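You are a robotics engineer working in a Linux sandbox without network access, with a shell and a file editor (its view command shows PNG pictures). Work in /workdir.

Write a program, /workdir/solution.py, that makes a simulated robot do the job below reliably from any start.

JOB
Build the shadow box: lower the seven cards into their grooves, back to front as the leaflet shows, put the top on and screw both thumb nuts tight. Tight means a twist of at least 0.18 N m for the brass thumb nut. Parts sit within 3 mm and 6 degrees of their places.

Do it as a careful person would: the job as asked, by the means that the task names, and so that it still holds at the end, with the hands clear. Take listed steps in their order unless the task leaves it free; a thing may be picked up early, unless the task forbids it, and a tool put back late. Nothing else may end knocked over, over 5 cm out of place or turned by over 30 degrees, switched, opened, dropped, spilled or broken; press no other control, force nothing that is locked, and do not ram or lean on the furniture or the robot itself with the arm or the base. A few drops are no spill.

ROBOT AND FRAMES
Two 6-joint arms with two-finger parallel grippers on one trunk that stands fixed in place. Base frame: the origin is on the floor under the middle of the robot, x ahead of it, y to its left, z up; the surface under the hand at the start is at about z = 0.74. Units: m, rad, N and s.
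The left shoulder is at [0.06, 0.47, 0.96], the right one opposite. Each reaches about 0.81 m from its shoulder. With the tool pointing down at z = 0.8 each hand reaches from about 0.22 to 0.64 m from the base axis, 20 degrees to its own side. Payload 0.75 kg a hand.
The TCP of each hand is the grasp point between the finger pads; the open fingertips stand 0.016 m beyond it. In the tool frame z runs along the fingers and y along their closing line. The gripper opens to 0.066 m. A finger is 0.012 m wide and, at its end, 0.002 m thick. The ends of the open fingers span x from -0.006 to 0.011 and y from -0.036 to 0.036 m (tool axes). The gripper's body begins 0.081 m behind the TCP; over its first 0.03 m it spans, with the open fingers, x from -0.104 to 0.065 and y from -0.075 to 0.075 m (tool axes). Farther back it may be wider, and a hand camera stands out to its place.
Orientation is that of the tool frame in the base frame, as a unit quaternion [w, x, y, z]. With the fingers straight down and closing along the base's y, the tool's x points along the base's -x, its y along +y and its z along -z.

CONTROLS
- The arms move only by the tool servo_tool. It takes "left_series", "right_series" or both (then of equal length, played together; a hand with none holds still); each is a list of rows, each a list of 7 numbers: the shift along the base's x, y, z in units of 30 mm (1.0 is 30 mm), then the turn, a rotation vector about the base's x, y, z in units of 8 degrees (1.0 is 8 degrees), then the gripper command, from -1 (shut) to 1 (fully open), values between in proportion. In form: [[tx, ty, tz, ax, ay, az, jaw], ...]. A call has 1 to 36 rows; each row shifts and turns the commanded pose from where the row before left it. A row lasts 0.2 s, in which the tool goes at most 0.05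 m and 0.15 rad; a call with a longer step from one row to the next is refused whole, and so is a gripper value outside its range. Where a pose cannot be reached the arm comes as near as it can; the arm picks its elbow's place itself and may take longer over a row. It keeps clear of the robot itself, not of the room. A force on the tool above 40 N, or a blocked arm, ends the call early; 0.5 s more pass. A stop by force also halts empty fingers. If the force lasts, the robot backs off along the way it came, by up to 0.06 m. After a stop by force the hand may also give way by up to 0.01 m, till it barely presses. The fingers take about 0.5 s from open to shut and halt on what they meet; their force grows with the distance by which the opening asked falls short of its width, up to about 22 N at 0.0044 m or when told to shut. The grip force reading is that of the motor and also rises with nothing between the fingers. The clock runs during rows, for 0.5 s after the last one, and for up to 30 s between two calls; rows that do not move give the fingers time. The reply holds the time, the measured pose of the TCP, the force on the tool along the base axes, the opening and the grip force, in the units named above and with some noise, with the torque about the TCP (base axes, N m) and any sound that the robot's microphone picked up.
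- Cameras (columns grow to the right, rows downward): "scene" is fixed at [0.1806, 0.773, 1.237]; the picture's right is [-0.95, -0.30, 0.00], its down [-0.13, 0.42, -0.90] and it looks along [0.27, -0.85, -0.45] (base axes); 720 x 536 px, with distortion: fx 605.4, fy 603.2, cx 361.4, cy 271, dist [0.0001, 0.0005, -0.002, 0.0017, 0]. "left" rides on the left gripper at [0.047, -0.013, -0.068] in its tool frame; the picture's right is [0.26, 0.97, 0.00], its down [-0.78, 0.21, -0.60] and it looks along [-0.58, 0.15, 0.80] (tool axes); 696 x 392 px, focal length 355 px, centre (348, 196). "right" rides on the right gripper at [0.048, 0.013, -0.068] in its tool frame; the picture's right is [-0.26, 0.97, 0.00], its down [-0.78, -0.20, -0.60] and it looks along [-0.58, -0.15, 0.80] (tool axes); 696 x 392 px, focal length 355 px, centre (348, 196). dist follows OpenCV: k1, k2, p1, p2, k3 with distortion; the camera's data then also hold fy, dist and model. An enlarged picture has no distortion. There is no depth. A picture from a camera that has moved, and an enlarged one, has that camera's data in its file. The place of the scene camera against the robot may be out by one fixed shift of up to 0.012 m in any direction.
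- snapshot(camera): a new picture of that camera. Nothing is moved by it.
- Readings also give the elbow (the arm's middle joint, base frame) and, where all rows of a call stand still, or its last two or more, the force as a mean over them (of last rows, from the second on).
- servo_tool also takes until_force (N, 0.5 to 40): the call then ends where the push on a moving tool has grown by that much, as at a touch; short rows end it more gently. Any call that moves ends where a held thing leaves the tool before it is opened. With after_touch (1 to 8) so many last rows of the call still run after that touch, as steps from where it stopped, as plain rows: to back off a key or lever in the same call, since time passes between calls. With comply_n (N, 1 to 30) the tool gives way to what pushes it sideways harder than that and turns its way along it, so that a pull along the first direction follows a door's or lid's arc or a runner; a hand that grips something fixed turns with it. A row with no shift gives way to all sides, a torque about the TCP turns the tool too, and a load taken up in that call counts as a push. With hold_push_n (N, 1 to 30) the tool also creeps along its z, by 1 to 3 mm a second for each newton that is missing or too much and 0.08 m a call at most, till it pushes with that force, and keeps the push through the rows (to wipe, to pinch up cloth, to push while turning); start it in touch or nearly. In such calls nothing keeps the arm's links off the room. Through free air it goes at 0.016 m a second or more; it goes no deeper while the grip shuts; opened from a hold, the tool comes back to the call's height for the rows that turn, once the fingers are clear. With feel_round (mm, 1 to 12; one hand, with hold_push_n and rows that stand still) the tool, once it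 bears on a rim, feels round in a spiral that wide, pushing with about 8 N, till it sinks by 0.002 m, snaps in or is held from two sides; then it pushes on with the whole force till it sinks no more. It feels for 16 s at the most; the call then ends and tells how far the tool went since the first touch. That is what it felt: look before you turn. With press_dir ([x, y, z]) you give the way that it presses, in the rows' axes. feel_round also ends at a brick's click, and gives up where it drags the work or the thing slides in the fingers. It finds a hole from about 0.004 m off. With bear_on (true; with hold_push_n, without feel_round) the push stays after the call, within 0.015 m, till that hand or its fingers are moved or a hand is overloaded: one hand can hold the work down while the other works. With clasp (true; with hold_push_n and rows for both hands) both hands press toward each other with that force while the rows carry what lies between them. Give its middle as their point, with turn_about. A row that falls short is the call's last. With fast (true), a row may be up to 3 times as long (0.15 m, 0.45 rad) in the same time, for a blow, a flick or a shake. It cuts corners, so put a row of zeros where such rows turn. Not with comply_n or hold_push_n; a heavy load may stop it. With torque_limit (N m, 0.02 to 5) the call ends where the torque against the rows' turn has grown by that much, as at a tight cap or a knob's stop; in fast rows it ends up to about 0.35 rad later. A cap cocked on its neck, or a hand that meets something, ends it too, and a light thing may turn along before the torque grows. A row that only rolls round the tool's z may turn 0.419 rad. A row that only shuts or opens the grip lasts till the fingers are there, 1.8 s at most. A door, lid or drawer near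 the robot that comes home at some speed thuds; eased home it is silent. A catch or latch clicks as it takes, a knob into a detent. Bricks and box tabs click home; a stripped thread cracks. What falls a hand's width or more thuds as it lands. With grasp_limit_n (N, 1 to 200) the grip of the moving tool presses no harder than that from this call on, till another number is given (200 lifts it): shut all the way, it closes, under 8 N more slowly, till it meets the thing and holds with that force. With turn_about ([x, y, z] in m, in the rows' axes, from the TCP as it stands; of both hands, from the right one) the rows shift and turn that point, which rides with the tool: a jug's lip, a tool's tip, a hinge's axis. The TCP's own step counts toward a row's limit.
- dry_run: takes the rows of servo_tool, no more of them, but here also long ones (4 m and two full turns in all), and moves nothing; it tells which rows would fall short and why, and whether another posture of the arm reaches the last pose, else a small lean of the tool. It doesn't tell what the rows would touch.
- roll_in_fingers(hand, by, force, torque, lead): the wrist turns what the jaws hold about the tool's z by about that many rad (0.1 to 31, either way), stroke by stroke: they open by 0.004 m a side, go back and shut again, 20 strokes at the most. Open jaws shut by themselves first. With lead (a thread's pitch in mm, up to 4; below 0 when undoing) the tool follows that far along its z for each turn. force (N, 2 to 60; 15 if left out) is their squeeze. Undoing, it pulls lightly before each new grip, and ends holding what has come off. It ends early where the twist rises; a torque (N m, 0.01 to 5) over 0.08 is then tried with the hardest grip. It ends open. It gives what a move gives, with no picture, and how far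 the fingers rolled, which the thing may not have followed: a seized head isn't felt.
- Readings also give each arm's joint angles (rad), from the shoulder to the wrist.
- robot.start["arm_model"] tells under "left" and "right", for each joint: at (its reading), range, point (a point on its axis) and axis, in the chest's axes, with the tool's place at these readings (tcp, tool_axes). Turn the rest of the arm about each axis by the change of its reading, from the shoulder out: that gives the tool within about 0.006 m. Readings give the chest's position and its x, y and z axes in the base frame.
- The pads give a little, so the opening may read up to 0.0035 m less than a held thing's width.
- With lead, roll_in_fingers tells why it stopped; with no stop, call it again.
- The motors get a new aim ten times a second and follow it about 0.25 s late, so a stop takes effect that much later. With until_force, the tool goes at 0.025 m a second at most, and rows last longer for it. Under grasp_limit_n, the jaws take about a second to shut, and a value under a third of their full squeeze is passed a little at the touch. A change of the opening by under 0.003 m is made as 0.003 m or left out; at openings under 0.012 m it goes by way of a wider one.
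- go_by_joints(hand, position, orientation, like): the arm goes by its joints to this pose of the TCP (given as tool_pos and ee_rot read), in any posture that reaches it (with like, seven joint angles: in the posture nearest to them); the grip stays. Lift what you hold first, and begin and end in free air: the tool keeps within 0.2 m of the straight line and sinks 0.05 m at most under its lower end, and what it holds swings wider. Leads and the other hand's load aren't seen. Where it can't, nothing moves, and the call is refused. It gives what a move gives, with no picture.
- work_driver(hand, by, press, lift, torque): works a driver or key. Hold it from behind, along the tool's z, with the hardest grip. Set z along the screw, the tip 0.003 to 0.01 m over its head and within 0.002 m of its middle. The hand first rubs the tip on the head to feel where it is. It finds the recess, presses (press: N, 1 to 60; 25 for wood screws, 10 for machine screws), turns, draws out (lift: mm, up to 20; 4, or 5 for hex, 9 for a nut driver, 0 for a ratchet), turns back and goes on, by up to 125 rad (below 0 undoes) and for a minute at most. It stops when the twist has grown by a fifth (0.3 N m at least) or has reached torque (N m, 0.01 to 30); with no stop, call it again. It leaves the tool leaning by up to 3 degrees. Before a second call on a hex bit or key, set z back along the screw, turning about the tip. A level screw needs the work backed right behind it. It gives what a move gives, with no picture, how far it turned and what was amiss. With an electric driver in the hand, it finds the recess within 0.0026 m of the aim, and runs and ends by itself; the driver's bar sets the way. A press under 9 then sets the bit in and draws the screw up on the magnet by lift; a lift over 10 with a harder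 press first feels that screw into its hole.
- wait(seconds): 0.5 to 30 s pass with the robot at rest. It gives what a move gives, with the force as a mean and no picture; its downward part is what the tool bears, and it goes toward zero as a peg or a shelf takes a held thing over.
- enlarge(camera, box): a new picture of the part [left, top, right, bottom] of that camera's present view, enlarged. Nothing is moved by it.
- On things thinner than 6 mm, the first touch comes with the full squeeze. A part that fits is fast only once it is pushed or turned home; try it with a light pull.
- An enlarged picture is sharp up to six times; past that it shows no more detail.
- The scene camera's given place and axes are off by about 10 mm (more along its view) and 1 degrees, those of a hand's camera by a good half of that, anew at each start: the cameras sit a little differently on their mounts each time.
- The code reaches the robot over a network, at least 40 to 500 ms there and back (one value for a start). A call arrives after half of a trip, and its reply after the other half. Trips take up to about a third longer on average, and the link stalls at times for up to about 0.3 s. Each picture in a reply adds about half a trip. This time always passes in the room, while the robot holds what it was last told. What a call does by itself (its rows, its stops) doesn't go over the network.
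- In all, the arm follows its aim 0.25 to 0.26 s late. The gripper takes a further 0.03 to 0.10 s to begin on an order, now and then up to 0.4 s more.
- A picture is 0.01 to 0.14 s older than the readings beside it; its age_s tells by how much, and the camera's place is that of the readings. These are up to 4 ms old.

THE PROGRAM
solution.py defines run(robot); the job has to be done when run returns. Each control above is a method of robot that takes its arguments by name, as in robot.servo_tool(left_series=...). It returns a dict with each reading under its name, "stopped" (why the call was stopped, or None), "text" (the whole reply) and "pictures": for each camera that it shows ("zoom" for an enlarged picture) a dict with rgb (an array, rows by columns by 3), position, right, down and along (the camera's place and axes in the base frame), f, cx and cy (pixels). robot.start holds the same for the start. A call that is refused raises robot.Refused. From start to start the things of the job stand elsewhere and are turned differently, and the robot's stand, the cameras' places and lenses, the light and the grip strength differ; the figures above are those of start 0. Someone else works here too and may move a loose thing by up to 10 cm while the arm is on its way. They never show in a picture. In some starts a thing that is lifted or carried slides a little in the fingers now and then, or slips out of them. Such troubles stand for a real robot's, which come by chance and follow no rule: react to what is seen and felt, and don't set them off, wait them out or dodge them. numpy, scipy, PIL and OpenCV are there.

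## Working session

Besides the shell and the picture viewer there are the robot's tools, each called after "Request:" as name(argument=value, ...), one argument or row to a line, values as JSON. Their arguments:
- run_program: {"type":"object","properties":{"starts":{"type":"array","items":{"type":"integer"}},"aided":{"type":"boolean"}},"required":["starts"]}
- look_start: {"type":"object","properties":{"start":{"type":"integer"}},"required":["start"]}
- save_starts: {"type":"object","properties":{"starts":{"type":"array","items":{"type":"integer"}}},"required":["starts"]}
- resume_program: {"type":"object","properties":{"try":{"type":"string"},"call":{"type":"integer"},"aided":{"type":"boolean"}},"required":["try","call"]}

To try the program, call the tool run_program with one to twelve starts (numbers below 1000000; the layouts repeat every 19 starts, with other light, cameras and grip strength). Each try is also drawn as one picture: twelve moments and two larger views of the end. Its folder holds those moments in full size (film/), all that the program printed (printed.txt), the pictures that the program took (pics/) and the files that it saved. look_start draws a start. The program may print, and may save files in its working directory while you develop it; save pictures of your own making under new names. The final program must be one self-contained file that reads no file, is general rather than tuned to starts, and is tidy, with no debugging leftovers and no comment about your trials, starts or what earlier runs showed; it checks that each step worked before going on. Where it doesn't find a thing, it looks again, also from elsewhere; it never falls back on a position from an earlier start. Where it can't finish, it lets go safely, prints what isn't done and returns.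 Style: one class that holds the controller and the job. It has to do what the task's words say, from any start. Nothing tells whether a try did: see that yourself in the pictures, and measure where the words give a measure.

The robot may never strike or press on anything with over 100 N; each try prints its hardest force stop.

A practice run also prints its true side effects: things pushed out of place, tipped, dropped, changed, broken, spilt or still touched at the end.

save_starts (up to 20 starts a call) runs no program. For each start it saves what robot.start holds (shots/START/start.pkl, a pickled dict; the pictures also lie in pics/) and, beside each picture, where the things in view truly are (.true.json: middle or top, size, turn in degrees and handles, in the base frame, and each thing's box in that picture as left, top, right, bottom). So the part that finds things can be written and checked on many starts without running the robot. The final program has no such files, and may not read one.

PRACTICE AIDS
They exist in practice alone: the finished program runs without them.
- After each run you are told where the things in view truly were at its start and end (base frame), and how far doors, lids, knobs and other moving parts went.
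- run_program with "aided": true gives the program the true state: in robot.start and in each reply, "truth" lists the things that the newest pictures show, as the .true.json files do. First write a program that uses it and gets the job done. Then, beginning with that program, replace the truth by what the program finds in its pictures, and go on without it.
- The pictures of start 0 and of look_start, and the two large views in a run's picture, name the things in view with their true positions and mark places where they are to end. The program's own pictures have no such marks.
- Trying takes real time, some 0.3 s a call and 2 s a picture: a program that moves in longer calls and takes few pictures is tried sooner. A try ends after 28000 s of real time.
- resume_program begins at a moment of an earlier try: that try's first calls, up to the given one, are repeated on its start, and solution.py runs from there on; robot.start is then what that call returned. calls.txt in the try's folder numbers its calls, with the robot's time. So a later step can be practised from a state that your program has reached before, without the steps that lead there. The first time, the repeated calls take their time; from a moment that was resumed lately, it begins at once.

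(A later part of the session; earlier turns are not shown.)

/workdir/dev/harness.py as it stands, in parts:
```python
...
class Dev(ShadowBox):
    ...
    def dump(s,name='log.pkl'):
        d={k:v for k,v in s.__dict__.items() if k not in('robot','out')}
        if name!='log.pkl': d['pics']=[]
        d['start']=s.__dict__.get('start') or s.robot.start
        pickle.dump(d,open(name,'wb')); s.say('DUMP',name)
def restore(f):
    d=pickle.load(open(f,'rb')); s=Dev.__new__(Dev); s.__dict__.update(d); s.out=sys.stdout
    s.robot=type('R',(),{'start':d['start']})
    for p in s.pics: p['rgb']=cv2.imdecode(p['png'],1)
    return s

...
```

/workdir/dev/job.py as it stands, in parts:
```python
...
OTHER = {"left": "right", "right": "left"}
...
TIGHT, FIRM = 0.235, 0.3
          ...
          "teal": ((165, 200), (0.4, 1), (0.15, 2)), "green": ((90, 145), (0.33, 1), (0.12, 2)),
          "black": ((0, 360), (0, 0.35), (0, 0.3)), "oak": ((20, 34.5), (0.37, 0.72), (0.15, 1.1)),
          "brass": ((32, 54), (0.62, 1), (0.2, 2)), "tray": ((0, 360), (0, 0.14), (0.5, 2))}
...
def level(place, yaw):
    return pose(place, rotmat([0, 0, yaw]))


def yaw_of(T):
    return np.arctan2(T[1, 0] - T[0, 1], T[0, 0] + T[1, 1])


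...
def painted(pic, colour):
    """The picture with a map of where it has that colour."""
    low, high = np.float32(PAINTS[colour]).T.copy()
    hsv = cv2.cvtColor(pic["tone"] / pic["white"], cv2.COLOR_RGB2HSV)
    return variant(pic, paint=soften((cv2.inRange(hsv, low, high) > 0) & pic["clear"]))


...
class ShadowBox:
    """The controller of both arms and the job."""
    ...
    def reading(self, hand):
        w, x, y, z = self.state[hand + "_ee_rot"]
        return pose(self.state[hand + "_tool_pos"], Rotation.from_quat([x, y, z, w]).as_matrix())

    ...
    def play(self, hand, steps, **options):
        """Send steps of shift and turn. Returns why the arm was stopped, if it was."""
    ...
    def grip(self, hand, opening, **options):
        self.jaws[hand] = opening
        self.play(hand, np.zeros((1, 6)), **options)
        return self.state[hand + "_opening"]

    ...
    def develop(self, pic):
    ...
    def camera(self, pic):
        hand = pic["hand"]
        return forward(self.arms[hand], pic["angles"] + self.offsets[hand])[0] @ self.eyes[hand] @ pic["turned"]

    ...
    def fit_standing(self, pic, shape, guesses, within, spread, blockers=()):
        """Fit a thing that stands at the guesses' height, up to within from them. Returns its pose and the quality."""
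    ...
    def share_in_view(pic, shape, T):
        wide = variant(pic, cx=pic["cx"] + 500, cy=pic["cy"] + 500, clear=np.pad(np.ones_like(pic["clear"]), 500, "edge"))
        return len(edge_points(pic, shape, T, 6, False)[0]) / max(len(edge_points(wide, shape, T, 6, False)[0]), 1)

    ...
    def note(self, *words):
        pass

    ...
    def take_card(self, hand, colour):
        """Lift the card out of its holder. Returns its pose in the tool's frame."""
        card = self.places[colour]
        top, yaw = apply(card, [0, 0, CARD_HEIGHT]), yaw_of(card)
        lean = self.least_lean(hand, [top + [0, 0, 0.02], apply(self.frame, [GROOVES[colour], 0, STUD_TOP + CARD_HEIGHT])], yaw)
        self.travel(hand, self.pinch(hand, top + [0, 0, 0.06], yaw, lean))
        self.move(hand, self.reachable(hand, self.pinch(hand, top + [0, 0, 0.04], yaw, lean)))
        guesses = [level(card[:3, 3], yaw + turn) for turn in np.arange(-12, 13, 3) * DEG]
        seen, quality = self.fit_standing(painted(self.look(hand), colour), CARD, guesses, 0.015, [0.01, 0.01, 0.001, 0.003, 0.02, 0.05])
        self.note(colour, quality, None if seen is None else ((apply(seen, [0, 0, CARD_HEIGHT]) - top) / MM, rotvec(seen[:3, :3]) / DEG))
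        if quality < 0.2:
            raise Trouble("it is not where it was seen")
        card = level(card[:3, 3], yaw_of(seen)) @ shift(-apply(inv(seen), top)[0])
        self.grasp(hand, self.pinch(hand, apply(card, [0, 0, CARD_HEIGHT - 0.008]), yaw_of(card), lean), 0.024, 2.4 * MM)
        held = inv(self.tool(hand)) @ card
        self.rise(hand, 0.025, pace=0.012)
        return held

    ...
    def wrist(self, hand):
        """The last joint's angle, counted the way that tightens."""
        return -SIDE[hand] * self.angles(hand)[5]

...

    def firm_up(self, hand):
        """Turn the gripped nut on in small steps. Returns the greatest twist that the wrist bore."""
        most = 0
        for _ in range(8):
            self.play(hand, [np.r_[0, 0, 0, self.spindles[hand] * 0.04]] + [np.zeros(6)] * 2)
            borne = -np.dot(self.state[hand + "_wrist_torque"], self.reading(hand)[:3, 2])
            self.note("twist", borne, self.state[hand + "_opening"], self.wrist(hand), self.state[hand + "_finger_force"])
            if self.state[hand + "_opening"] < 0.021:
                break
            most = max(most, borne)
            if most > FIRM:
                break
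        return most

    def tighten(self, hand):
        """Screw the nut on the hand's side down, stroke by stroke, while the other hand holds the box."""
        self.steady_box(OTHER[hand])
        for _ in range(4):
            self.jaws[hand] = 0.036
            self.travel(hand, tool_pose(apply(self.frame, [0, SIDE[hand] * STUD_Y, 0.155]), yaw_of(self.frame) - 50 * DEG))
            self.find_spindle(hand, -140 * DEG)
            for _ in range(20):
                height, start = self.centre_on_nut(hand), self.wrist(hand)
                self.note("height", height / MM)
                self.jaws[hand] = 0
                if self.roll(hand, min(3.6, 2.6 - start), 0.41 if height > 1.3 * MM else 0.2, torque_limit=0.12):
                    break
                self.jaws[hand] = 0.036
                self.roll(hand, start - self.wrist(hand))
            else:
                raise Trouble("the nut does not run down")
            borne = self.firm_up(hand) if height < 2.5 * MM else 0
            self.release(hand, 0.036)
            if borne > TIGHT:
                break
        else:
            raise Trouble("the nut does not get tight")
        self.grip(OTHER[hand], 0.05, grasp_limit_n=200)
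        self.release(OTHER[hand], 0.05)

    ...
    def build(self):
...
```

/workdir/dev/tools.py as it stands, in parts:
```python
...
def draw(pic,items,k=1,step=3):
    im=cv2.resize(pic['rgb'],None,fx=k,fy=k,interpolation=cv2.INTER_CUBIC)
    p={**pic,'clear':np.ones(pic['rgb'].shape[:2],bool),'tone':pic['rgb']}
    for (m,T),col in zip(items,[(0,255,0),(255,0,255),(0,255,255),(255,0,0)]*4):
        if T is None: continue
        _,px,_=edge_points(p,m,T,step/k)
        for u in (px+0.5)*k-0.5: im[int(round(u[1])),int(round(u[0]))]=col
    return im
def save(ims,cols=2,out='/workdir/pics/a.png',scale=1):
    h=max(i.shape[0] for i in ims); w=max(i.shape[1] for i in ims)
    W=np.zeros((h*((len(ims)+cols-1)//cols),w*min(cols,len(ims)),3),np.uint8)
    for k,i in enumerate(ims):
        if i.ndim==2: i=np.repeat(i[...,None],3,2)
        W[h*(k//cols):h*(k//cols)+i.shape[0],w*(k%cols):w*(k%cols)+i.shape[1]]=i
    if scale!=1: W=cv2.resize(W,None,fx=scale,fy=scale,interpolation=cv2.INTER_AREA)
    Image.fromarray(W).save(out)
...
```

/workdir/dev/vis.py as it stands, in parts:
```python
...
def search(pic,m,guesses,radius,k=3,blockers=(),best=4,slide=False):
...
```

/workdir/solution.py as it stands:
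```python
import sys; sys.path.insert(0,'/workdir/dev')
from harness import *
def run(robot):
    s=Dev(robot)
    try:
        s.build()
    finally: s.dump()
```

```bash
cd /workdir; cat > dev/rep.py <<'EOF'
import sys,re,glob
for d in sorted(glob.glob('/workdir/runs/%s_start*'%sys.argv[1])):
    L=open(d+'/log.txt').read().split('\n'); print('==',d.split('/')[-1],L[-2][:12])
    steps=[(i,l) for i,l in enumerate(L) if ' STEP ' in l]
    for (i,l),(j,_) in zip(steps,steps[1:]+[(len(L),'')]):
        seg=L[i:j]; name=l.split('STEP ')[1]; c0=int(l.split()[0]); c1=int(seg[-1].split()[0]) if seg[-1] else int(seg[-2].split()[0])
        f=lambda pat:[m.group(1) for x in seg for m in [re.search(pat,x)] if m]
        F=[max(abs(float(v)) for v in x.split(',')) for x in f(r' F \[(.*?)\]')]
        Fz=[float(x.split(',')[2]) for x in f(r' F \[(.*?)\]')]
        out='%3d %-28s n=%3d Fz%4.0f'%(c0,name.replace('putting ','')[:28],c1-c0,max(Fz or [0]))
        if 'finding' in name: out+=' '+' '.join(f(r'calibrated (.*)'))
        if 'card' in name:
            c=name.split()[2]; out+=' q '+' '.join(f(r'\d %s (\d[\.\d]{0,3})'%c))+' fr '+min(f(r'\d frame (\d[\.\d]{0,3})') or ['-'])+' seat '+' '.join(f(r'seat \w+ (.*)'))
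            mv=[max(abs(float(v)) for v in x.split()) for x in f(r'moved \[(.*?)\]')]; out+=' mv '+' '.join('%.0f'%m for m in mv)
        if 'top' in name: out+=' q '+' '.join(f(r'\d top (\d[\.\d]{0,3})'))+' '+(f(r'holes (.*)') or [''])[-1]+' mv '+' '.join('%.0f'%max(abs(float(v)) for v in x.split()) for x in f(r'moved \[(.*?)\]'))
        if 'nut on' in name: out+=' find '+' '.join(f(r'find nut (\d[\.\d]{0,3})'))+' q '+min(f(r'\d nut (\d[\.\d]{0,3})') or ['-'])+' tries %d'%(len(f(r'\d (box) '))//2)+' '+(f(r'hole (.*)') or [''])[-1]
        if 'tighten' in name: out+=' q '+min(f(r'\d nut (\d[\.\d]{0,3})') or ['-'])+' box '+min(f(r'\d box (\d[\.\d]{0,3})') or ['-'])+' strokes %d h %s'%(len(f(r'(height)')),(f(r'height (.*)') or [''])[-1])+' twist '+' '.join(f(r'twist (\S+)'))+' G '+(f(r'twist .* (\S+)$') or [''])[0]
        if 'frame' in name or 'box' in name: out+=' '+' '.join(f(r'\d frame (.*)')[-1:])
        print(out)
        for x in seg:
            if 'TROUBLE' in x or ('STOP' in x and 'torque grew' not in x): print('      !!',x[:260])
EOF
python3 dev/rep.py 033
```

```text
== 033_start11 437 776.5 DU
  0 finding the parts            n= 20 Fz   3 [0.41 0.59 0.28 0.2  0.21 0.3 ] [450.78 -89.98 743.82] 0.213
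 20 drawing the frame near       n= 16 Fz   0 0.762 [-0.54 -2.12 -0.01 -0.44  0.24 -0.18]
 36 the yellow card in           n= 19 Fz   3 q 0.72 0.86 0.85 fr 0.74 seat [1.   1.   0.11 0.  ] mv 2 3
 55 the pink card in             n= 18 Fz   3 q 0.76 0.89 0.89 fr 0.72 seat [1.   1.   0.01 0.  ] mv 2 1
 73 the purple card in           n= 21 Fz   2 q 0.79 0.97 0.89 fr 0.71 seat [1.   1.   0.03 0.  ] mv 3 2
 94 the blue card in             n= 24 Fz   3 q 0.72 0.90 0.83 fr 0.73 seat [1.   1.   0.17 0.  ] mv 1 1
118 the teal card in             n= 21 Fz   1 q 0.66 0.89 0.74 fr 0.71 seat [1.   1.   0.09 0.  ] mv 4 2
139 the green card in            n= 19 Fz   2 q 0.66 0.88 0.83 fr 0.70 seat [1.   1.   0.12 0.01] mv 1 1
158 the black card in            n= 19 Fz   1 q 0.29 0.80 0.73 fr 0.72 seat [0.99 0.92 0.3  0.07] mv 1 2
177 the top on                   n= 24 Fz   3 q 0.79 0.83 0.84 0.83 0.81 [-0.42 -0.3  95.82 -0.55 -0.3  96.11] mv 1 0 1 1
201 the left nut on              n= 20 Fz   8 find 0.75 q 0.85 tries 1 [ -0.07  -0.06 106.09]
221 the right nut on             n= 26 Fz   3 find 0.67 0.77 q 0.83 tries 1 [  0.57  -0.3  105.55]
247 tightening the right nut     n= 64 Fz   1 q 0.78 box 0.59 strokes 12 h 0.782 twist 0.151 0.253 0.283 0.253 0.302 G 20.7
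311 tightening the left nut      n=106 Fz   4 q 0.76 box 0.83 strokes 11 h 0.993 twist 0.211 0.227 0.227 0.259 0.287 0.285 0.315 G 21.6
417 the box back                 n= 20 Fz   2 0.651 [-0.01 -0.81 -1.13  0.02 -0.34 -0.3 ]
== 033_start14 528 999.1 DU
  0 finding the parts            n= 20 Fz   2 [0.11 0.25 0.1  0.09 0.2  0.14] [550.73 -38.6  743.9 ] 0.056
 20 drawing the frame near       n= 15 Fz  -1 0.719 [ 0.32 -0.87 -1.34 -0.35  0.33 -0.14]
 35 the yellow card in           n= 24 Fz   3 q 0.82 0.88 0.94 fr 0.76 seat [1.   1.   0.13 0.  ] mv 4 2
 59 the pink card in             n= 21 Fz   0 q 0.60 0.92 0.92 fr 0.77 seat [1.   1.   0.01 0.  ] mv 1 1
 80 the purple card in           n= 21 Fz   3 q 0.79 0.93 0.83 fr 0.68 seat [1.   1.   0.13 0.  ] mv 2 2
101 the blue card in             n= 37 Fz   3 q 0.81 0.91 0.93 0.92 0.89 fr 0.76 seat [1.   1.   0.06 0.  ] mv 4 2 2 1
138 the teal card in             n= 23 Fz   3 q 0.85 0.92 0.82 fr 0.67 seat [1.  1.  0.1 0. ] mv 2 2
161 the green card in            n= 20 Fz   2 q 0.79 0.90 0.84 fr 0.75 seat [1.   1.   0.17 0.  ] mv 1 1
181 the black card in            n= 21 Fz   2 q 0.58 0.86 0.76 fr 0.66 seat [0.99 1.   0.51 0.11] mv 1 1
202 the top on                   n= 29 Fz   2 q 0.77 0.87 0.86 0.84 0.83 [-0.91 -0.75 95.69 -1.   -0.75 96.45] mv 1 0 0 1
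231 the left nut on              n= 24 Fz   2 find 0.78 q 0.79 tries 1 [ -0.48   1.73 106.96]
255 the right nut on             n= 24 Fz   1 find 0.77 0.76 q 0.83 tries 1 [  1.55   0.8  105.75]
279 tightening the right nut     n=104 Fz   4 q 0.80 box 0.53 strokes 13 h 0.956 twist 0.101 0.2 0.167 0.251 0.255 0.289 0.288 0.322 G 32.1
383 tightening the left nut      n=126 Fz   8 q 0.7 box 0.71 strokes 11 h 0.854 twist 0.153 0.252 0.242 0.283 0.26 0.264 0.316 G 32.4
509 the box back                 n= 19 Fz   2 0.544 [-1.78  0.7  -1.67 -0.16  0.26  0.65]
== 033_start2 486 757.2 DU
  0 finding the parts            n= 20 Fz   3 [0.33 0.29 0.45 0.22 0.21 0.28] [497.33   9.53 743.54] -0.086
 20 drawing the frame near       n= 16 Fz   0 0.748 [-0.69  2.07 -1.8   0.26  0.31 -0.01]
 36 the yellow card in           n= 24 Fz   3 q 0.73 0.93 0.86 fr 0.75 seat [1.   1.   0.13 0.  ] mv 6 2
 60 the pink card in             n= 20 Fz   1 q 0.59 0.92 0.95 fr 0.75 seat [1. 1. 0. 0.] mv 1 2
 80 the purple card in           n= 21 Fz   1 q 0.73 0.93 0.85 fr 0.74 seat [1.   1.   0.06 0.  ] mv 2 1
101 the blue card in             n= 20 Fz   1 q 0.77 0.83 0.87 fr 0.76 seat [1.   1.   0.02 0.  ] mv 2 1
121 the teal card in             n= 20 Fz   2 q 0.78 0.92 0.86 fr 0.73 seat [1.   1.   0.02 0.  ] mv 2 1
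141 the green card in            n= 19 Fz   2 q 0.77 0.90 0.91 fr 0.75 seat [1.   1.   0.02 0.  ] mv 1 1
160 the black card in            n= 20 Fz   2 q 0.30 0.92 0.85 fr 0.73 seat [1.   0.94 0.32 0.12] mv 1 2
180 the top on                   n= 22 Fz   4 q 0.80 0.85 0.87 0.84 0.83 [-1.15 -1.23 95.98 -1.13 -1.23 95.68] mv 1 1 1 1
202 the left nut on              n= 22 Fz   3 find 0.70 q 0.76 tries 1 [ -0.18  -0.64 106.13]
224 the right nut on             n= 22 Fz   2 find 0.67 0.73 q 0.81 tries 1 [  1.15  -0.81 105.38]
246 tightening the right nut     n=113 Fz   4 q 0.76 box 0.53 strokes 13 h 0.772 twist 0.139 0.071 0.12 0.011 0.049 -0.055 0.008 0.138 0.139 0.212 0.259 0.331 G 32.8
359 tightening the left nut      n=108 Fz   6 q 0.78 box 0.70 strokes 11 h 0.724 twist 0.2 0.238 0.238 0.246 0.253 0.323 G 32.8
467 the box back                 n= 19 Fz   4 0.687 [ 0.7   0.6  -0.33  0.16 -0.13 -0.32]
== 033_start7 435 795.8 DU
  0 finding the parts            n= 20 Fz   4 [0.46 0.31 0.38 0.32 0.3  0.27] [452.64  10.76 743.43] 0.204
 20 drawing the frame near       n= 13 Fz   0 0.79 [ 1.3   0.09 -0.11  0.03  0.33  0.09]
 33 the yellow card in           n= 19 Fz   3 q 0.73 0.96 0.93 fr 0.80 seat [1. 1. 0. 0.] mv 2 0
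 52 the pink card in             n= 20 Fz   2 q 0.42 0.96 0.96 fr 0.80 seat [0.99 1.   0.   0.  ] mv 1 2
 72 the purple card in           n= 22 Fz   3 q 0.84 0.82 0.94 fr 0.72 seat [1.   1.   0.16 0.  ] mv 6 1
 94 the blue card in             n= 23 Fz   3 q 0.73 0.93 0.87 fr 0.80 seat [1.   1.   0.01 0.  ] mv 2 1
117 the teal card in             n= 22 Fz   2 q 0.84 0.85 0.90 fr 0.72 seat [1.   1.   0.06 0.  ] mv 2 1
139 the green card in            n= 22 Fz   2 q 0.76 0.92 0.93 fr 0.78 seat [1.   1.   0.04 0.  ] mv 2 1
161 the black card in            n= 20 Fz   2 q 0.50 0.92 0.85 fr 0.74 seat [0.99 0.83 0.31 0.12] mv 4 5
181 the top on                   n= 28 Fz   4 q 0.80 0.87 0.83 0.83 0.78 [ 0.48  0.54 95.7  -0.11  0.54 95.72] mv 2 0 0 1
209 the left nut on              n= 20 Fz   3 find 0.91 q 0.82 tries 1 [ -0.32  -1.03 105.85]
229 the right nut on             n= 21 Fz   3 find 0.76 0.89 q 0.80 tries 1 [  0.25  -0.71 105.73]
250 tightening the right nut     n=113 Fz   5 q 0.77 box 0.61 strokes 12 h 0.601 twist 0.206 0.202 0.267 0.281 0.318 G 27.3
363 tightening the left nut      n= 70 Fz   2 q 0.75 box 0.85 strokes 11 h 1.081 twist 0.17 0.234 0.22 0.271 0.293 0.296 0.37 G 26.7
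433 the box back                 n=  2 Fz   3 
```

View /workdir/runs/033_start14/film.png

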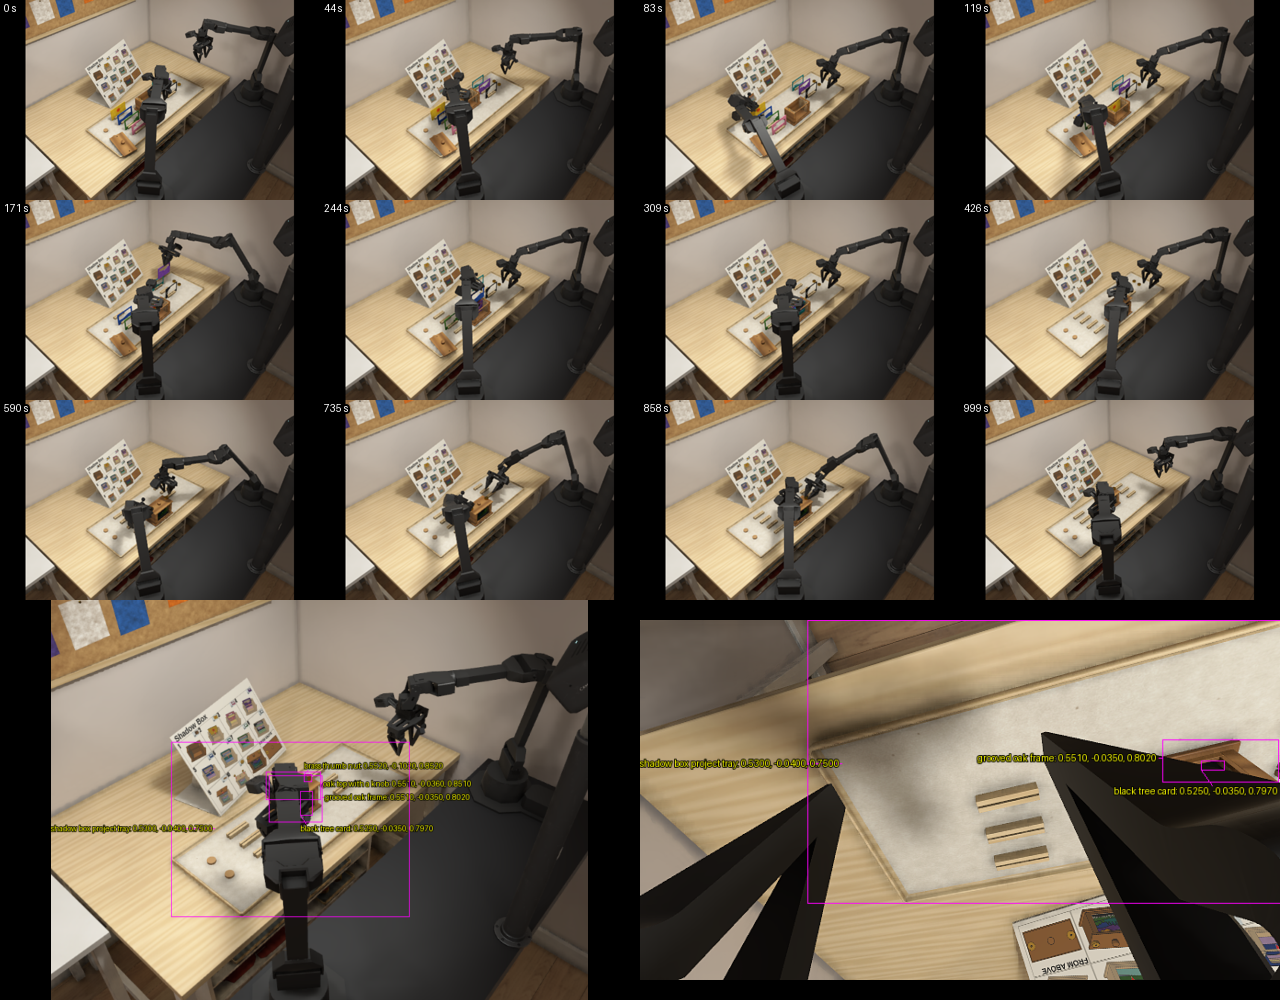

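```bash
cd /workdir && sed -n '/STEP tightening the right/,/STEP tightening the left/p' runs/033_start2/log.txt | tail -48 | cut -c1-180; cat > t2.py <<'EOF'
import sys; sys.path.insert(0,'dev')
from tools import *
ims=[]
for f in ['runs/033_start11','runs/033_start2','runs/033_start7','runs/033_start14']:
    s=restore(f+'/log.pkl'); s.note=lambda *a:0; s.shape=FRAME
    for col in ('black','pink'):
        c=[int(l.split()[0]) for l in open(f+'/log.txt') if ' %s 0.'%col in l and 'array' in l][0]
        p=s.develop([p for p in s.pics if p['call']==c][0]); card=s.places[col]
        pp=painted(p,col)
        seen,q=s.fit_standing(pp,CARD,[level(card[:3,3],yaw_of(card)+t) for t in np.arange(-12,13,3)*DEG],0.015,[0.01,0.01,0.001,0.003,0.02,0.05])
        T=inv(s.camera(p))@seen
        print(f,col,q,s.share_in_view(pp,CARD,T))
        im=draw(p,[(CARD,T)]); im[pp['paint']>0.5]=im[pp['paint']>0.5]//2+np.uint8([100,0,0])
        if col=='black' or f[-1]=='7': ims.append(im)
save(ims,2)
EOF
python3 t2.py
```

```text
320 499.8 nut 0.824 1 [ 0.36  0.24 -1.52 -0.15 -0.06  0.  ] [ 0.41 -0.22 20.87] in frame [  0.36 -66.76 102.08]
320 499.8 box 0.677 [ 0.01  0.59  0.37  0.11 -0.06  0.14]
320 499.8 off [ 0.36  0.2  -3.12]
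321 501.2   mv right [428. -66. 863.] [93.  0.  0.] err [ 0.  -0.4 -2.2] 0.9deg st 0.556 F [-0.2, 0.5, -1.1] op 0.0363
322 502.4   mv right [428. -66. 863.] [93.  0.  0.] err [-0.2  0.  -1.6] 0.2deg st 0.556 F [-2.4, -1.6, -0.9] op 0.0363
323 503.6   mv right [428. -66. 863.] [93.  0.  0.] err [0.5 1.1 0.8] 0.2deg st 0.556 F [-8.0, -7.6, -2.8] op 0.0363
324 504.8   mv right [428. -66. 863.] [93.  0.  0.] err [ 1.4 -0.9 -0.5] 0.4deg st 0.556 F [-2.2, -2.7, -1.7] op 0.0363
325 504.8 nut 0.816 1 [ 0.36 -0.27 -1.44 -0.42 -0.18  0.  ] [-0.13  1.35 16.94] in frame [  0.36 -67.27 102.16]
325 504.8 box 0.661 [-0.06 -0.11  0.24 -0.1   0.07  0.11]
325 504.8 off [ 0.83 -1.28  0.85]
325 504.8 height 1.2
328 513.4 nut 0.804 1 [-1.23 -1.46 -2.17 -0.43 -0.14  0.  ] [ 1.88  0.95 20.01] in frame [ -1.23 -68.46 101.43]
328 513.4 box 0.651 [-0.81 -1.16  0.03 -0.01 -0.08 -0.59]
328 513.4 off [-1.09 -0.92 -1.81]
328 513.4 height 0.794
329 515.6    servo_tool STOP stopped in row 5 (right hand): the torque grew by the amount asked; the commanded pose is now the measured one ['stopped in row 5 (right hand): the tor
330 516.8 twist 0.139 0.025 -0.349 32.8
331 518.0 twist 0.071 0.024 -0.306 33.6
332 519.2 twist 0.12 0.024 -0.265 32.6
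333 520.4 twist 0.011 0.024 -0.223 33.0
334 521.5 twist 0.049 0.024 -0.182 33.1
335 522.7 twist -0.055 0.023 -0.138 33.2
336 523.9 twist 0.008 0.023 -0.1 33.4
337 525.1 twist 0.138 0.023 -0.068 33.0
339 527.6   mv right [428. -66. 914.] [49.  0. -0.] err [ 0.8  0.9 -4.3] 0.4deg st 0.567 F [10.3, 12.1, 2.4] op 0.036
340 532.0   mv right [427. -67. 898.] [-48.   0.   0.] err [ 1.4 -1.1 13.9] 2.1deg st 0.562 F [-4.1, -5.5, 0.5] op 0.036
341 534.2 wobble [10.4  11.63  0.2 ]
342 534.2 nut 0.765 1 [-1.42  0.49 -2.42 -0.65 -0.17  0.  ] [-4.56  0.34 63.98] in frame [ -1.42 -66.51 101.18]
342 534.2 box 0.581 [-0.71  0.91  0.15  0.12 -0.14 -0.84]
342 534.2 off [  2.4   -1.08 -45.69]
343 535.9   mv right [425. -66. 881.] [91.  0.  0.] err [-0.6  0.2 -8.1] 0.8deg st 0.558 F [6.0, 7.0, 1.1] op 0.036
344 537.0   mv right [425. -66. 881.] [91.  0.  0.] err [-0.  -0.4 -3.2] 0.5deg st 0.558 F [8.5, 9.0, 0.9] op 0.036
345 538.2   mv right [425. -66. 881.] [91.  0.  0.] err [ 1.2 -0.1  3.5] 0.7deg st 0.558 F [3.9, 3.8, 0.5] op 0.036
346 539.5   mv right [425. -66. 881.] [91.  0.  0.] err [-1.6 -1.3 -0.6] 0.5deg st 0.558 F [-3.7, -4.5, -1.3] op 0.036
347 540.9   mv right [425. -66. 863.] [91.  0.  0.] err [-1.  -1.6 -0.3] 0.2deg st 0.554 F [-3.9, -4.2, -0.8] op 0.036
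348 542.1   mv right [425. -66. 863.] [91.  0.  0.] err [ 0.4  0.9 -0.6] 0.3deg st 0.554 F [-2.9, -3.6, -1.0] op 0.036
349 542.1 nut 0.822 1 [ 0.65 -0.65 -2.14 -0.5  -0.04  0.  ] [ 1.99  0.3  17.5 ] in frame [  0.65 -67.65 101.46]
349 542.1 box 0.64 [-0.01 -0.58 -0.08 -0.14  0.12  0.07]
349 542.1 off [-1.33 -0.35  0.73]
349 542.1 height 0.772
350 543.7    servo_tool STOP stopped in row 3 (right hand): the torque grew by the amount asked; the commanded pose is now the measured one ['stopped in row 3 (right hand): the tor
351 544.9 twist 0.139 0.023 -0.728 33.0
352 546.1 twist 0.212 0.023 -0.703 32.9
353 547.3 twist 0.259 0.023 -0.658 33.2
354 548.4 twist 0.331 0.023 -0.619 33.4
356 551.0   mv right [424. -65. 912.] [80. -0.  0.] err [1.8 1.2 0.6] 0.2deg st 0.566 F [-10.6, -11.0, -3.5] op 0.036
359 554.3   mv left [423.  79. 919.] [ 93. -55.  -3.] err [ 0.7  0.2 -3.5] 0.6deg st 0.427 F [-1.3, 1.8, -1.6] op 0.0497
359 554.3 STEP tightening the left nut
runs/033_start11 black 0.2945308509717993 0.9705882352941176
runs/033_start11 pink 0.76513523621899 0.8189655172413793
runs/033_start2 black 0.302312948825354 0.9333333333333333
runs/033_start2 pink 0.5965836999566853 0.8389830508474576
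runs/033_start7 black 0.5028729582001924 0.8620689655172413
runs/033_start7 pink 0.42892296662231927 0.8448275862068966
runs/033_start14 black 0.5859454436159419 0.9519230769230769
runs/033_start14 pink 0.6036933104251407 0.8947368421052632
```

View /workdir/pics/a.png

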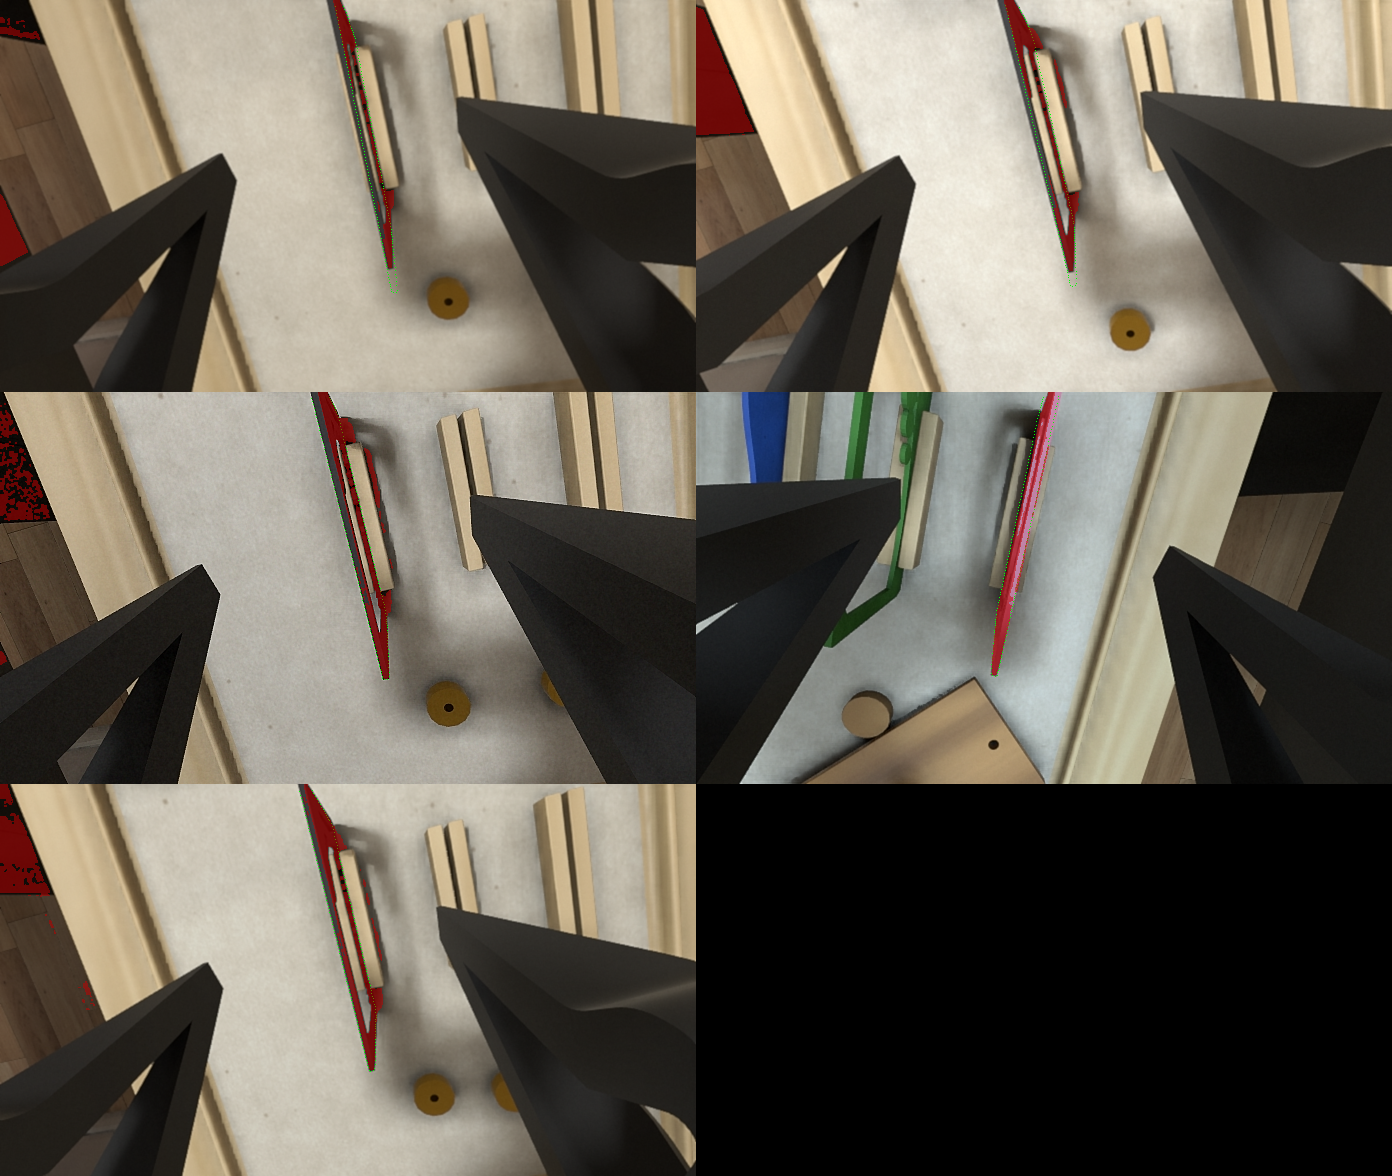

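```bash
cd /workdir && sed -n '/STEP putting the blue/,/STEP putting the teal/p' runs/033_start14/log.txt | cut -c1-180; grep -h moved runs/03[23]_start*/log.txt | awk -F'moved' '{print $2}' | tr -d '[]' | python3 -c "
import sys,numpy as np
a=np.array([[float(v) for v in l.split()] for l in sys.stdin if 'None' not in l]); print(len(a),a.std(0).round(2),np.abs(a).max(0))"; grep -E "moved" runs/033_start7/log.txt | cut -c1-150
```

```text
101 188.2 STEP putting the blue card in
102 195.3   mv right [ 351. -161.  955.] [65. 26. -7.] err [ 0.4  0.8 11.2] 3.0deg st 0.387 F [0.5, 1.5, -1.4] op 0.066
103 201.6   mv left [567. 157. 901.] [ 90. -24.   0.] err [ -3.5   1.3 -11.4] 3.3deg st 0.571 F [-8.8, 4.4, -4.1] op 0.066
104 203.1   mv left [567. 157. 881.] [ 90. -24.   0.] err [ 0.1 -0.7 -0. ] 0.4deg st 0.568 F [13.3, -5.7, 0.5] op 0.066
105 203.1 blue 0.816 (array([-1.31, -0.55,  0.09]), array([-0.01,  0.24,  0.1 ]))
106 205.3   mv left [566. 157. 853.] [ 90. -24.  -0.] err [-1.3 -1.2 -2.7] 0.3deg st 0.561 F [-3.6, 0.7, -2.2] op 0.0238
107 206.8   mv left [566. 157. 853.] [ 90. -24.  -0.] err [1.7 0.8 3.8] 0.3deg st 0.561 F [-11.4, 4.0, -1.8] op 0.0238
108 208.3   mv left [566. 157. 853.] [ 90. -24.  -0.] err [-0.7  0.7 -3.6] 0.3deg st 0.561 F [-4.2, 1.0, -1.9] op 0.0238
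109 209.8   mv left [566. 157. 853.] [ 90. -24.  -0.] err [-1.5  0.8  1.3] 0.3deg st 0.561 F [12.4, -5.1, 0.3] op 0.0238
110 211.5   mv left [566. 157. 833.] [ 90. -24.  -0.] err [0.8 1.5 1.5] 0.3deg st 0.559 F [-5.7, 3.6, -1.1] op 0.0238
111 213.0   mv left [566. 157. 833.] [ 90. -24.  -0.] err [ 1.4 -1.2  1.5] 0.4deg st 0.559 F [9.0, -4.0, 0.0] op 0.0238
112 214.5   mv left [566. 157. 833.] [ 90. -24.  -0.] err [ 0.  -0.3  3.4] 0.4deg st 0.559 F [-11.7, 4.3, -0.9] op 0.0238
113 216.1   mv left [566. 157. 833.] [ 90. -24.  -0.] err [-2.1  0.5 -4.2] 0.5deg st 0.559 F [1.2, 0.0, -0.3] op 0.0238
114 217.6   mv left [566. 157. 833.] [ 90. -24.  -0.] err [ 3.3 -0.7  3.9] 0.8deg st 0.559 F [7.4, -3.5, 0.2] op 0.0238
115 218.8 grip 0.001 32.5
116 220.8   mv left [568. 156. 861.] [ 90. -24.  -1.] err [-0.9 -0.4 -5.7] 0.4deg st 0.564 F [5.6, -2.7, -1.3] op 0.0013
117 222.9   mv left [568. 155. 968.] [ 90. -24.  -0.] err [ 2.7 -0.6  2.6] 0.4deg st 0.590 F [-12.7, 5.7, -5.9] op 0.0013
118 225.8   mv left [446.  -4. 968.] [ 90. -24.  -1.] err [ 2.6 -0.8 -8. ] 1.2deg st 0.581 F [12.0, -11.7, 2.7] op 0.0013
119 225.8 frame 0.77 [-0.39  1.3  -0.53  0.06  0.06  0.01]
119 225.8 blue 0.918 [  6.42  -0.64 122.5    1.06  -0.55  -0.39] moved [ 3.62 -0.65 -0.85 -0.06 -0.53 -0.42]
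120 228.1   mv left [442.  -3. 961.] [ 91. -24.  -1.] err [ 0.3 -0.1  4.9] 0.2deg st 0.577 F [9.6, -9.8, 2.9] op 0.0013
121 229.6   mv left [442.  -3. 961.] [ 91. -24.  -1.] err [-1.7  0.3 -5.4] 0.5deg st 0.577 F [4.6, -4.4, -2.2] op 0.0013
122 231.0   mv left [442.  -3. 961.] [ 91. -24.  -1.] err [0.  0.6 2. ] 0.2deg st 0.577 F [5.4, -5.9, 0.1] op 0.0013
123 233.1   mv left [442.  -3. 937.] [ 91. -24.  -1.] err [-2.   1.9 -7.5] 0.4deg st 0.570 F [8.5, -7.7, -0.4] op 0.0013
124 234.6   mv left [442.  -3. 937.] [ 91. -24.  -1.] err [-0.2 -0.1  3.8] 0.4deg st 0.570 F [-2.9, 3.1, -3.8] op 0.0013
125 236.7   mv left [442.  -3. 916.] [ 91. -24.  -1.] err [ 0.1 -0.8 10.8] 1.0deg st 0.564 F [-8.6, 8.4, -2.8] op 0.0013
126 236.7 frame 0.766 [ 0.02  0.05 -0.01 -0.01 -0.01  0.01]
126 236.7 blue 0.936 [ 0.74 -2.65 91.47 -0.93 -0.28 -0.1 ] moved [-0.49 -0.68  1.53 -0.26  0.41  0.08]
127 239.6   mv left [443.  -4. 962.] [ 90. -24.  -1.] err [ 1.5 -1.8 12.6] 1.2deg st 0.575 F [-8.7, 8.4, -4.2] op 0.0013
128 239.6 frame 0.762 [ 0.03  0.12 -0.11  0.03  0.05 -0.02]
128 239.6 blue 0.924 [  4.95  -3.89 140.15  -1.42  -1.65  -0.04] moved [ 1.32  1.55  0.82  0.12 -0.32  0.37]
129 242.1   mv left [442.  -3. 959.] [ 90. -24.  -0.] err [-0.8  0.7 -5.5] 0.8deg st 0.577 F [9.0, -9.7, 2.3] op 0.0013
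130 243.5   mv left [442.  -3. 959.] [ 90. -24.  -0.] err [ 0.9 -0.1  2.8] 0.4deg st 0.577 F [-7.5, 6.1, -4.4] op 0.0013
131 245.4   mv left [442.  -3. 935.] [ 90. -24.  -0.] err [-1.9  0.7 -3.1] 0.4deg st 0.570 F [-8.8, 7.0, -3.2] op 0.0013
132 246.9   mv left [442.  -3. 935.] [ 90. -24.  -0.] err [ 0.2  1.2 -1.7] 0.2deg st 0.570 F [-5.9, 5.2, -2.7] op 0.0013
133 248.8   mv left [442.  -3. 914.] [ 90. -24.  -0.] err [ 0.4 -2.1  0.7] 0.4deg st 0.564 F [3.6, -3.8, 0.7] op 0.0013
134 248.8 frame 0.763 [-0.06 -0.66  0.26 -0.02 -0.07  0.1 ]
134 248.8 blue 0.899 [-0.17 -2.39 78.41 -0.16  0.09 -0.39] moved [-1.14 -0.73 -1.06 -0.06  0.27 -0.58]
135 251.9   mv left [442.  -3. 858.] [ 91. -24.  -1.] err [-0.7 -0.7  3.2] 0.6deg st 0.552 F [-6.0, 7.7, -1.7] op 0.0013
135 251.9 down [-0.27 -1.25 24.9   0.24 -1.24 25.61]
137 255.5   mv left [442.  -4. 911.] [ 91. -24.  -1.] err [ 1.7 -1.1  2.6] 0.6deg st 0.561 F [7.4, -7.8, 1.5] op 0.0142
138 255.5 frame 0.766 [ 0.2  -0.13 -0.23 -0.    0.04  0.48]
138 255.5 seat blue [1.   1.   0.06 0.  ]
138 255.5 STEP putting the teal card in
128 [1.24 1.41 1.51 0.3  0.41 0.31] [5.52 3.95 6.19 1.06 1.47 0.96]
 44  79.3 yellow 0.961 [  1.62   3.47 131.83   0.88  -0.2   -0.24] moved [ 0.57  0.47  1.5   0.3   0.24 -0.11]
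 48  85.0 yellow 0.933 [-0.61  0.23 80.02 -0.52 -0.09 -0.03] moved [ 0.24 -0.3   0.25 -0.37 -0.17  0.15]
 64 111.0 pink 0.963 [ -0.83   1.11 121.88   0.72   0.68  -0.4 ] moved [ 0.47 -0.17  0.86  0.06  0.3  -0.24]
 68 116.5 pink 0.968 [ 0.85  1.88 74.28  0.39 -0.51  0.24] moved [ 2.16  2.42 -2.11  0.36 -0.65  0.32]
 84 150.9 purple 0.82 [  4.48  -1.17 119.36  -0.87  -0.2    0.28] moved [-0.28  0.23 -5.8  -0.42 -0.07  0.48]
 90 159.4 purple 0.941 [-0.38  0.33 80.06  0.08 -0.15 -0.2 ] moved [ 0.44  0.59  0.16  0.09 -0.02 -0.  ]
105 191.4 blue 0.934 [ -1.5   -0.66 132.51   0.45   0.23  -0.11] moved [-0.65 -1.3   1.88  0.29  0.67 -0.08]
113 203.0 blue 0.873 [-0.79 -0.18 80.96 -0.62  0.17 -0.15] moved [ 0.62  1.06 -0.24 -0.45  0.07  0.11]
130 238.6 teal 0.854 [  1.6    3.51 129.33  -1.12  -1.09   0.37] moved [ 1.18  2.37  0.08 -0.63 -1.    0.25]
135 245.5 teal 0.904 [-0.73  1.57 80.16  1.    0.46  0.06] moved [ 0.36  1.31  0.59  0.96  0.26 -0.16]
154 283.6 green 0.927 [  0.76   1.12 126.18   0.44  -0.18  -0.3 ] moved [ 0.56 -0.72  2.03  0.01 -0.03 -0.14]
157 287.9 green 0.931 [-0.66 -0.12 79.22 -0.26 -0.31 -0.14] moved [ 0.74  0.64 -0.77 -0.2  -0.45 -0.02]
173 321.2 black 0.927 [  2.54  -1.97 121.81  -0.76  -0.09   0.35] moved [ 0.73 -0.16 -3.96  0.03 -0.3   0.45]
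177 326.8 black 0.852 [-1.83  3.17 71.75  0.34 -0.61  0.47] moved [-0.39  3.73 -4.56  0.41 -0.55  0.45]
196 364.6 top 0.875 [  0.2    1.29 132.35  -0.44  -3.38 178.61] moved [-1.62 -0.03  1.83  0.23  0.19 -0.47]
198 366.6 top 0.831 [   2.41    0.4   122.6     0.35   -0.21 -178.72] moved [-0.04  0.01 -0.39 -0.01  0.14 -0.02]
205 376.2 top 0.838 [   0.27   -0.17  106.14    0.18   -0.75 -179.03] moved [ 0.01 -0.23  0.14 -0.01  0.09  0.1 ]
209 381.6 top 0.789 [  0.19   0.54  95.71   0.44   0.01 178.82] moved [-0.33 -0.67  0.29  0.12 -0.19 -0.25]
```

```bash
cd /workdir && ls runs/033_start7 | head -20; ls runs/033_start7/pics | head -8; ls runs/033_start7/pics | wc -l; head -c 1500 runs/033_start7/calls.txt; du -sh runs; df -h /workdir | tail -1; cat runs/033_start7/pics/$(ls runs/033_start7/pics | grep json | sed -n 8p) | head -c 700
```

```text
calls.txt
film
film.png
log.pkl
log.txt
pics
printed.txt
solution.py
000_left.json
000_left.png
000_right.json
000_right.png
000_scene.json
000_scene.png
002_left.json
002_left.png
206
1 2.1 s servo_tool
2 2.4 s snapshot
3 4.9 s servo_tool
4 5.2 s snapshot
5 8.2 s servo_tool
6 8.5 s snapshot
7 11.1 s servo_tool
8 11.4 s snapshot
9 15.0 s servo_tool
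10 15.3 s enlarge
11 19.2 s servo_tool
12 19.5 s enlarge
13 22.2 s servo_tool
14 22.5 s enlarge
15 26.4 s servo_tool
16 26.7 s enlarge
17 31.6 s servo_tool
18 32.0 s snapshot
19 35.7 s servo_tool
20 36.0 s snapshot
21 41.5 s servo_tool
22 44.5 s servo_tool
23 44.8 s enlarge
24 46.7 s servo_tool
25 48.3 s servo_tool
26 49.6 s servo_tool
27 51.2 s servo_tool
28 52.8 s servo_tool
29 54.3 s servo_tool
30 55.9 s servo_tool
31 57.0 s servo_tool
32 58.9 s servo_tool
33 59.2 s enlarge
34 64.9 s servo_tool
35 66.4 s servo_tool
36 66.7 s snapshot
37 68.5 s servo_tool
38 69.9 s servo_tool
39 71.5 s servo_tool
40 72.8 s servo_tool
41 74.6 s servo_tool
42 76.7 s servo_tool
43 79.3 s servo_tool
44 79.7 s enlarge
45 81.5 s servo_tool
46 83.2 s servo_tool
47 85.0 s servo_tool
48 85.3 s enlarge
49 87.9 s servo_tool
50 89.1 s servo_tool
51 91.0 s servo_tool
52 91.3 s enlarge
53 94.8 s servo_tool
54 96.5 s servo_tool
55 96.8 s snapshot
56 98.5 s servo_tool
57 100.2 s servo_tool
58 101.6 s servo_tool
59 103.1 s servo_tool
60 104.3 s servo_tool
61 106.1 s servo_tool
62 108.2 s servo_tool
63 111.0 s servo_tool
64 111.3 s enlarge
65 113.3 s servo_tool
66 114.7 s servo_tool
67 116.5 s servo_tool
68 116.8 s enlarge
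69 119.4 s servo_tool
70 121.5 s servo_tool
71 123.3 s servo_tool
72 123.6 s enlarge
73 130.2 s servo_tool
74 136.5 s servo_1.7G	runs
/dev/vda        252G  3.4G   78G   5% /
{"position": [0.2388, 0.0519, 0.9775], "right": [0.0774, 0.9893, -0.1245], "down": [0.6243, 0.0492, 0.7797], "along": [0.7773, -0.138, -0.6137], "f": 461.6, "cx": 347.3, "cy": 196.7, "age_s": 0.028}
```

```bash
cd /workdir && python3 - <<'EOF'
def sub(f,a,b):
    s=open('src/'+f).read(); assert a in s,(f,a); open('src/'+f,'w').write(s.replace(a,b,1))
s=open('src/j_nuts.py').read()
a=s.index('    def firm_up'); b=s.index('    def tighten')
s=s[:a]+'''    def firm_up(self, hand):
        """Turn the gripped nut on in small steps. Returns the greatest twist that the wrist bore over two of them."""
        twists, most = [0], 0
        while len(twists) < 10 and most < FIRM:
            self.play(hand, [np.r_[0, 0, 0, self.spindles[hand] * 0.04]] + [np.zeros(6)] * 2)
            if self.state[hand + "_opening"] < 0.021:
                break
            twists.append(-np.dot(self.state[hand + "_wrist_torque"], self.reading(hand)[:3, 2]))
            self.note("twist", twists[-1], self.state[hand + "_opening"], self.wrist(hand), self.state[hand + "_finger_force"])
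            most = max(most, np.mean(twists[-2:]))
        return most

'''+s[b:]
open('src/j_nuts.py','w').write(s)
sub('j_nuts.py','''        self.grip(OTHER[hand], 0.05, grasp_limit_n=200)
''','''        print(f"The {hand} nut is down and bore {borne:.2f} N m.")
        self.grip(OTHER[hand], 0.05, grasp_limit_n=200)
''')
sub('h_cards.py','if quality < 0.2:','if quality < 0.1:')
sub('a_geometry.py','"black": ((0, 360), (0, 0.35), (0, 0.3))','"black": ((0, 360), (0, 0.35), (0, 0.3))')
open('src/k_job.py','a').write('''

def run(robot):
    ShadowBox(robot).build()
''')
open('dev/final.py','w').write('''import ast,re,subprocess
subprocess.run(['python3','/workdir/dev/build.py'])
src=open('/workdir/dev/job.py').read(); drop=set()
for n in ast.walk(ast.parse(src)):
    if (isinstance(n,ast.Expr) and isinstance(n.value,ast.Call) and getattr(n.value.func,'attr','')=='note') or (isinstance(n,ast.Assign) and getattr(n.targets[0],'attr','')=='tag') or (isinstance(n,ast.FunctionDef) and n.name=='note'):
        drop|=set(range(n.lineno-1,n.end_lineno))
src='\\n'.join(l for i,l in enumerate(src.split('\\n')) if i not in drop)
src=re.sub(r'\\n{3,}(    (?:def |# |@))',r'\\n\\n\\1',src); src=re.sub(r'\\n{4,}','\\n\\n\\n',src)
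compile(src,'s','exec'); assert 'note(' not in src and '.tag' not in src
open('/workdir/solution.py','w').write(src); print(len(src.split('\\n')),'lines')
''')
open('dev/devrun.py','w').write('''import sys; sys.path.insert(0,'/workdir/dev')
from harness import *
def run(robot):
    s=Dev(robot)
    try:
        s.build()
    finally: s.dump()
''')
EOF
python3 dev/final.py; cp solution.py dev/solution_v1.py; python3 -m pyflakes solution.py 2>&1 | head
```

```text
1214 lines
python3.13: No module named pyflakes
```

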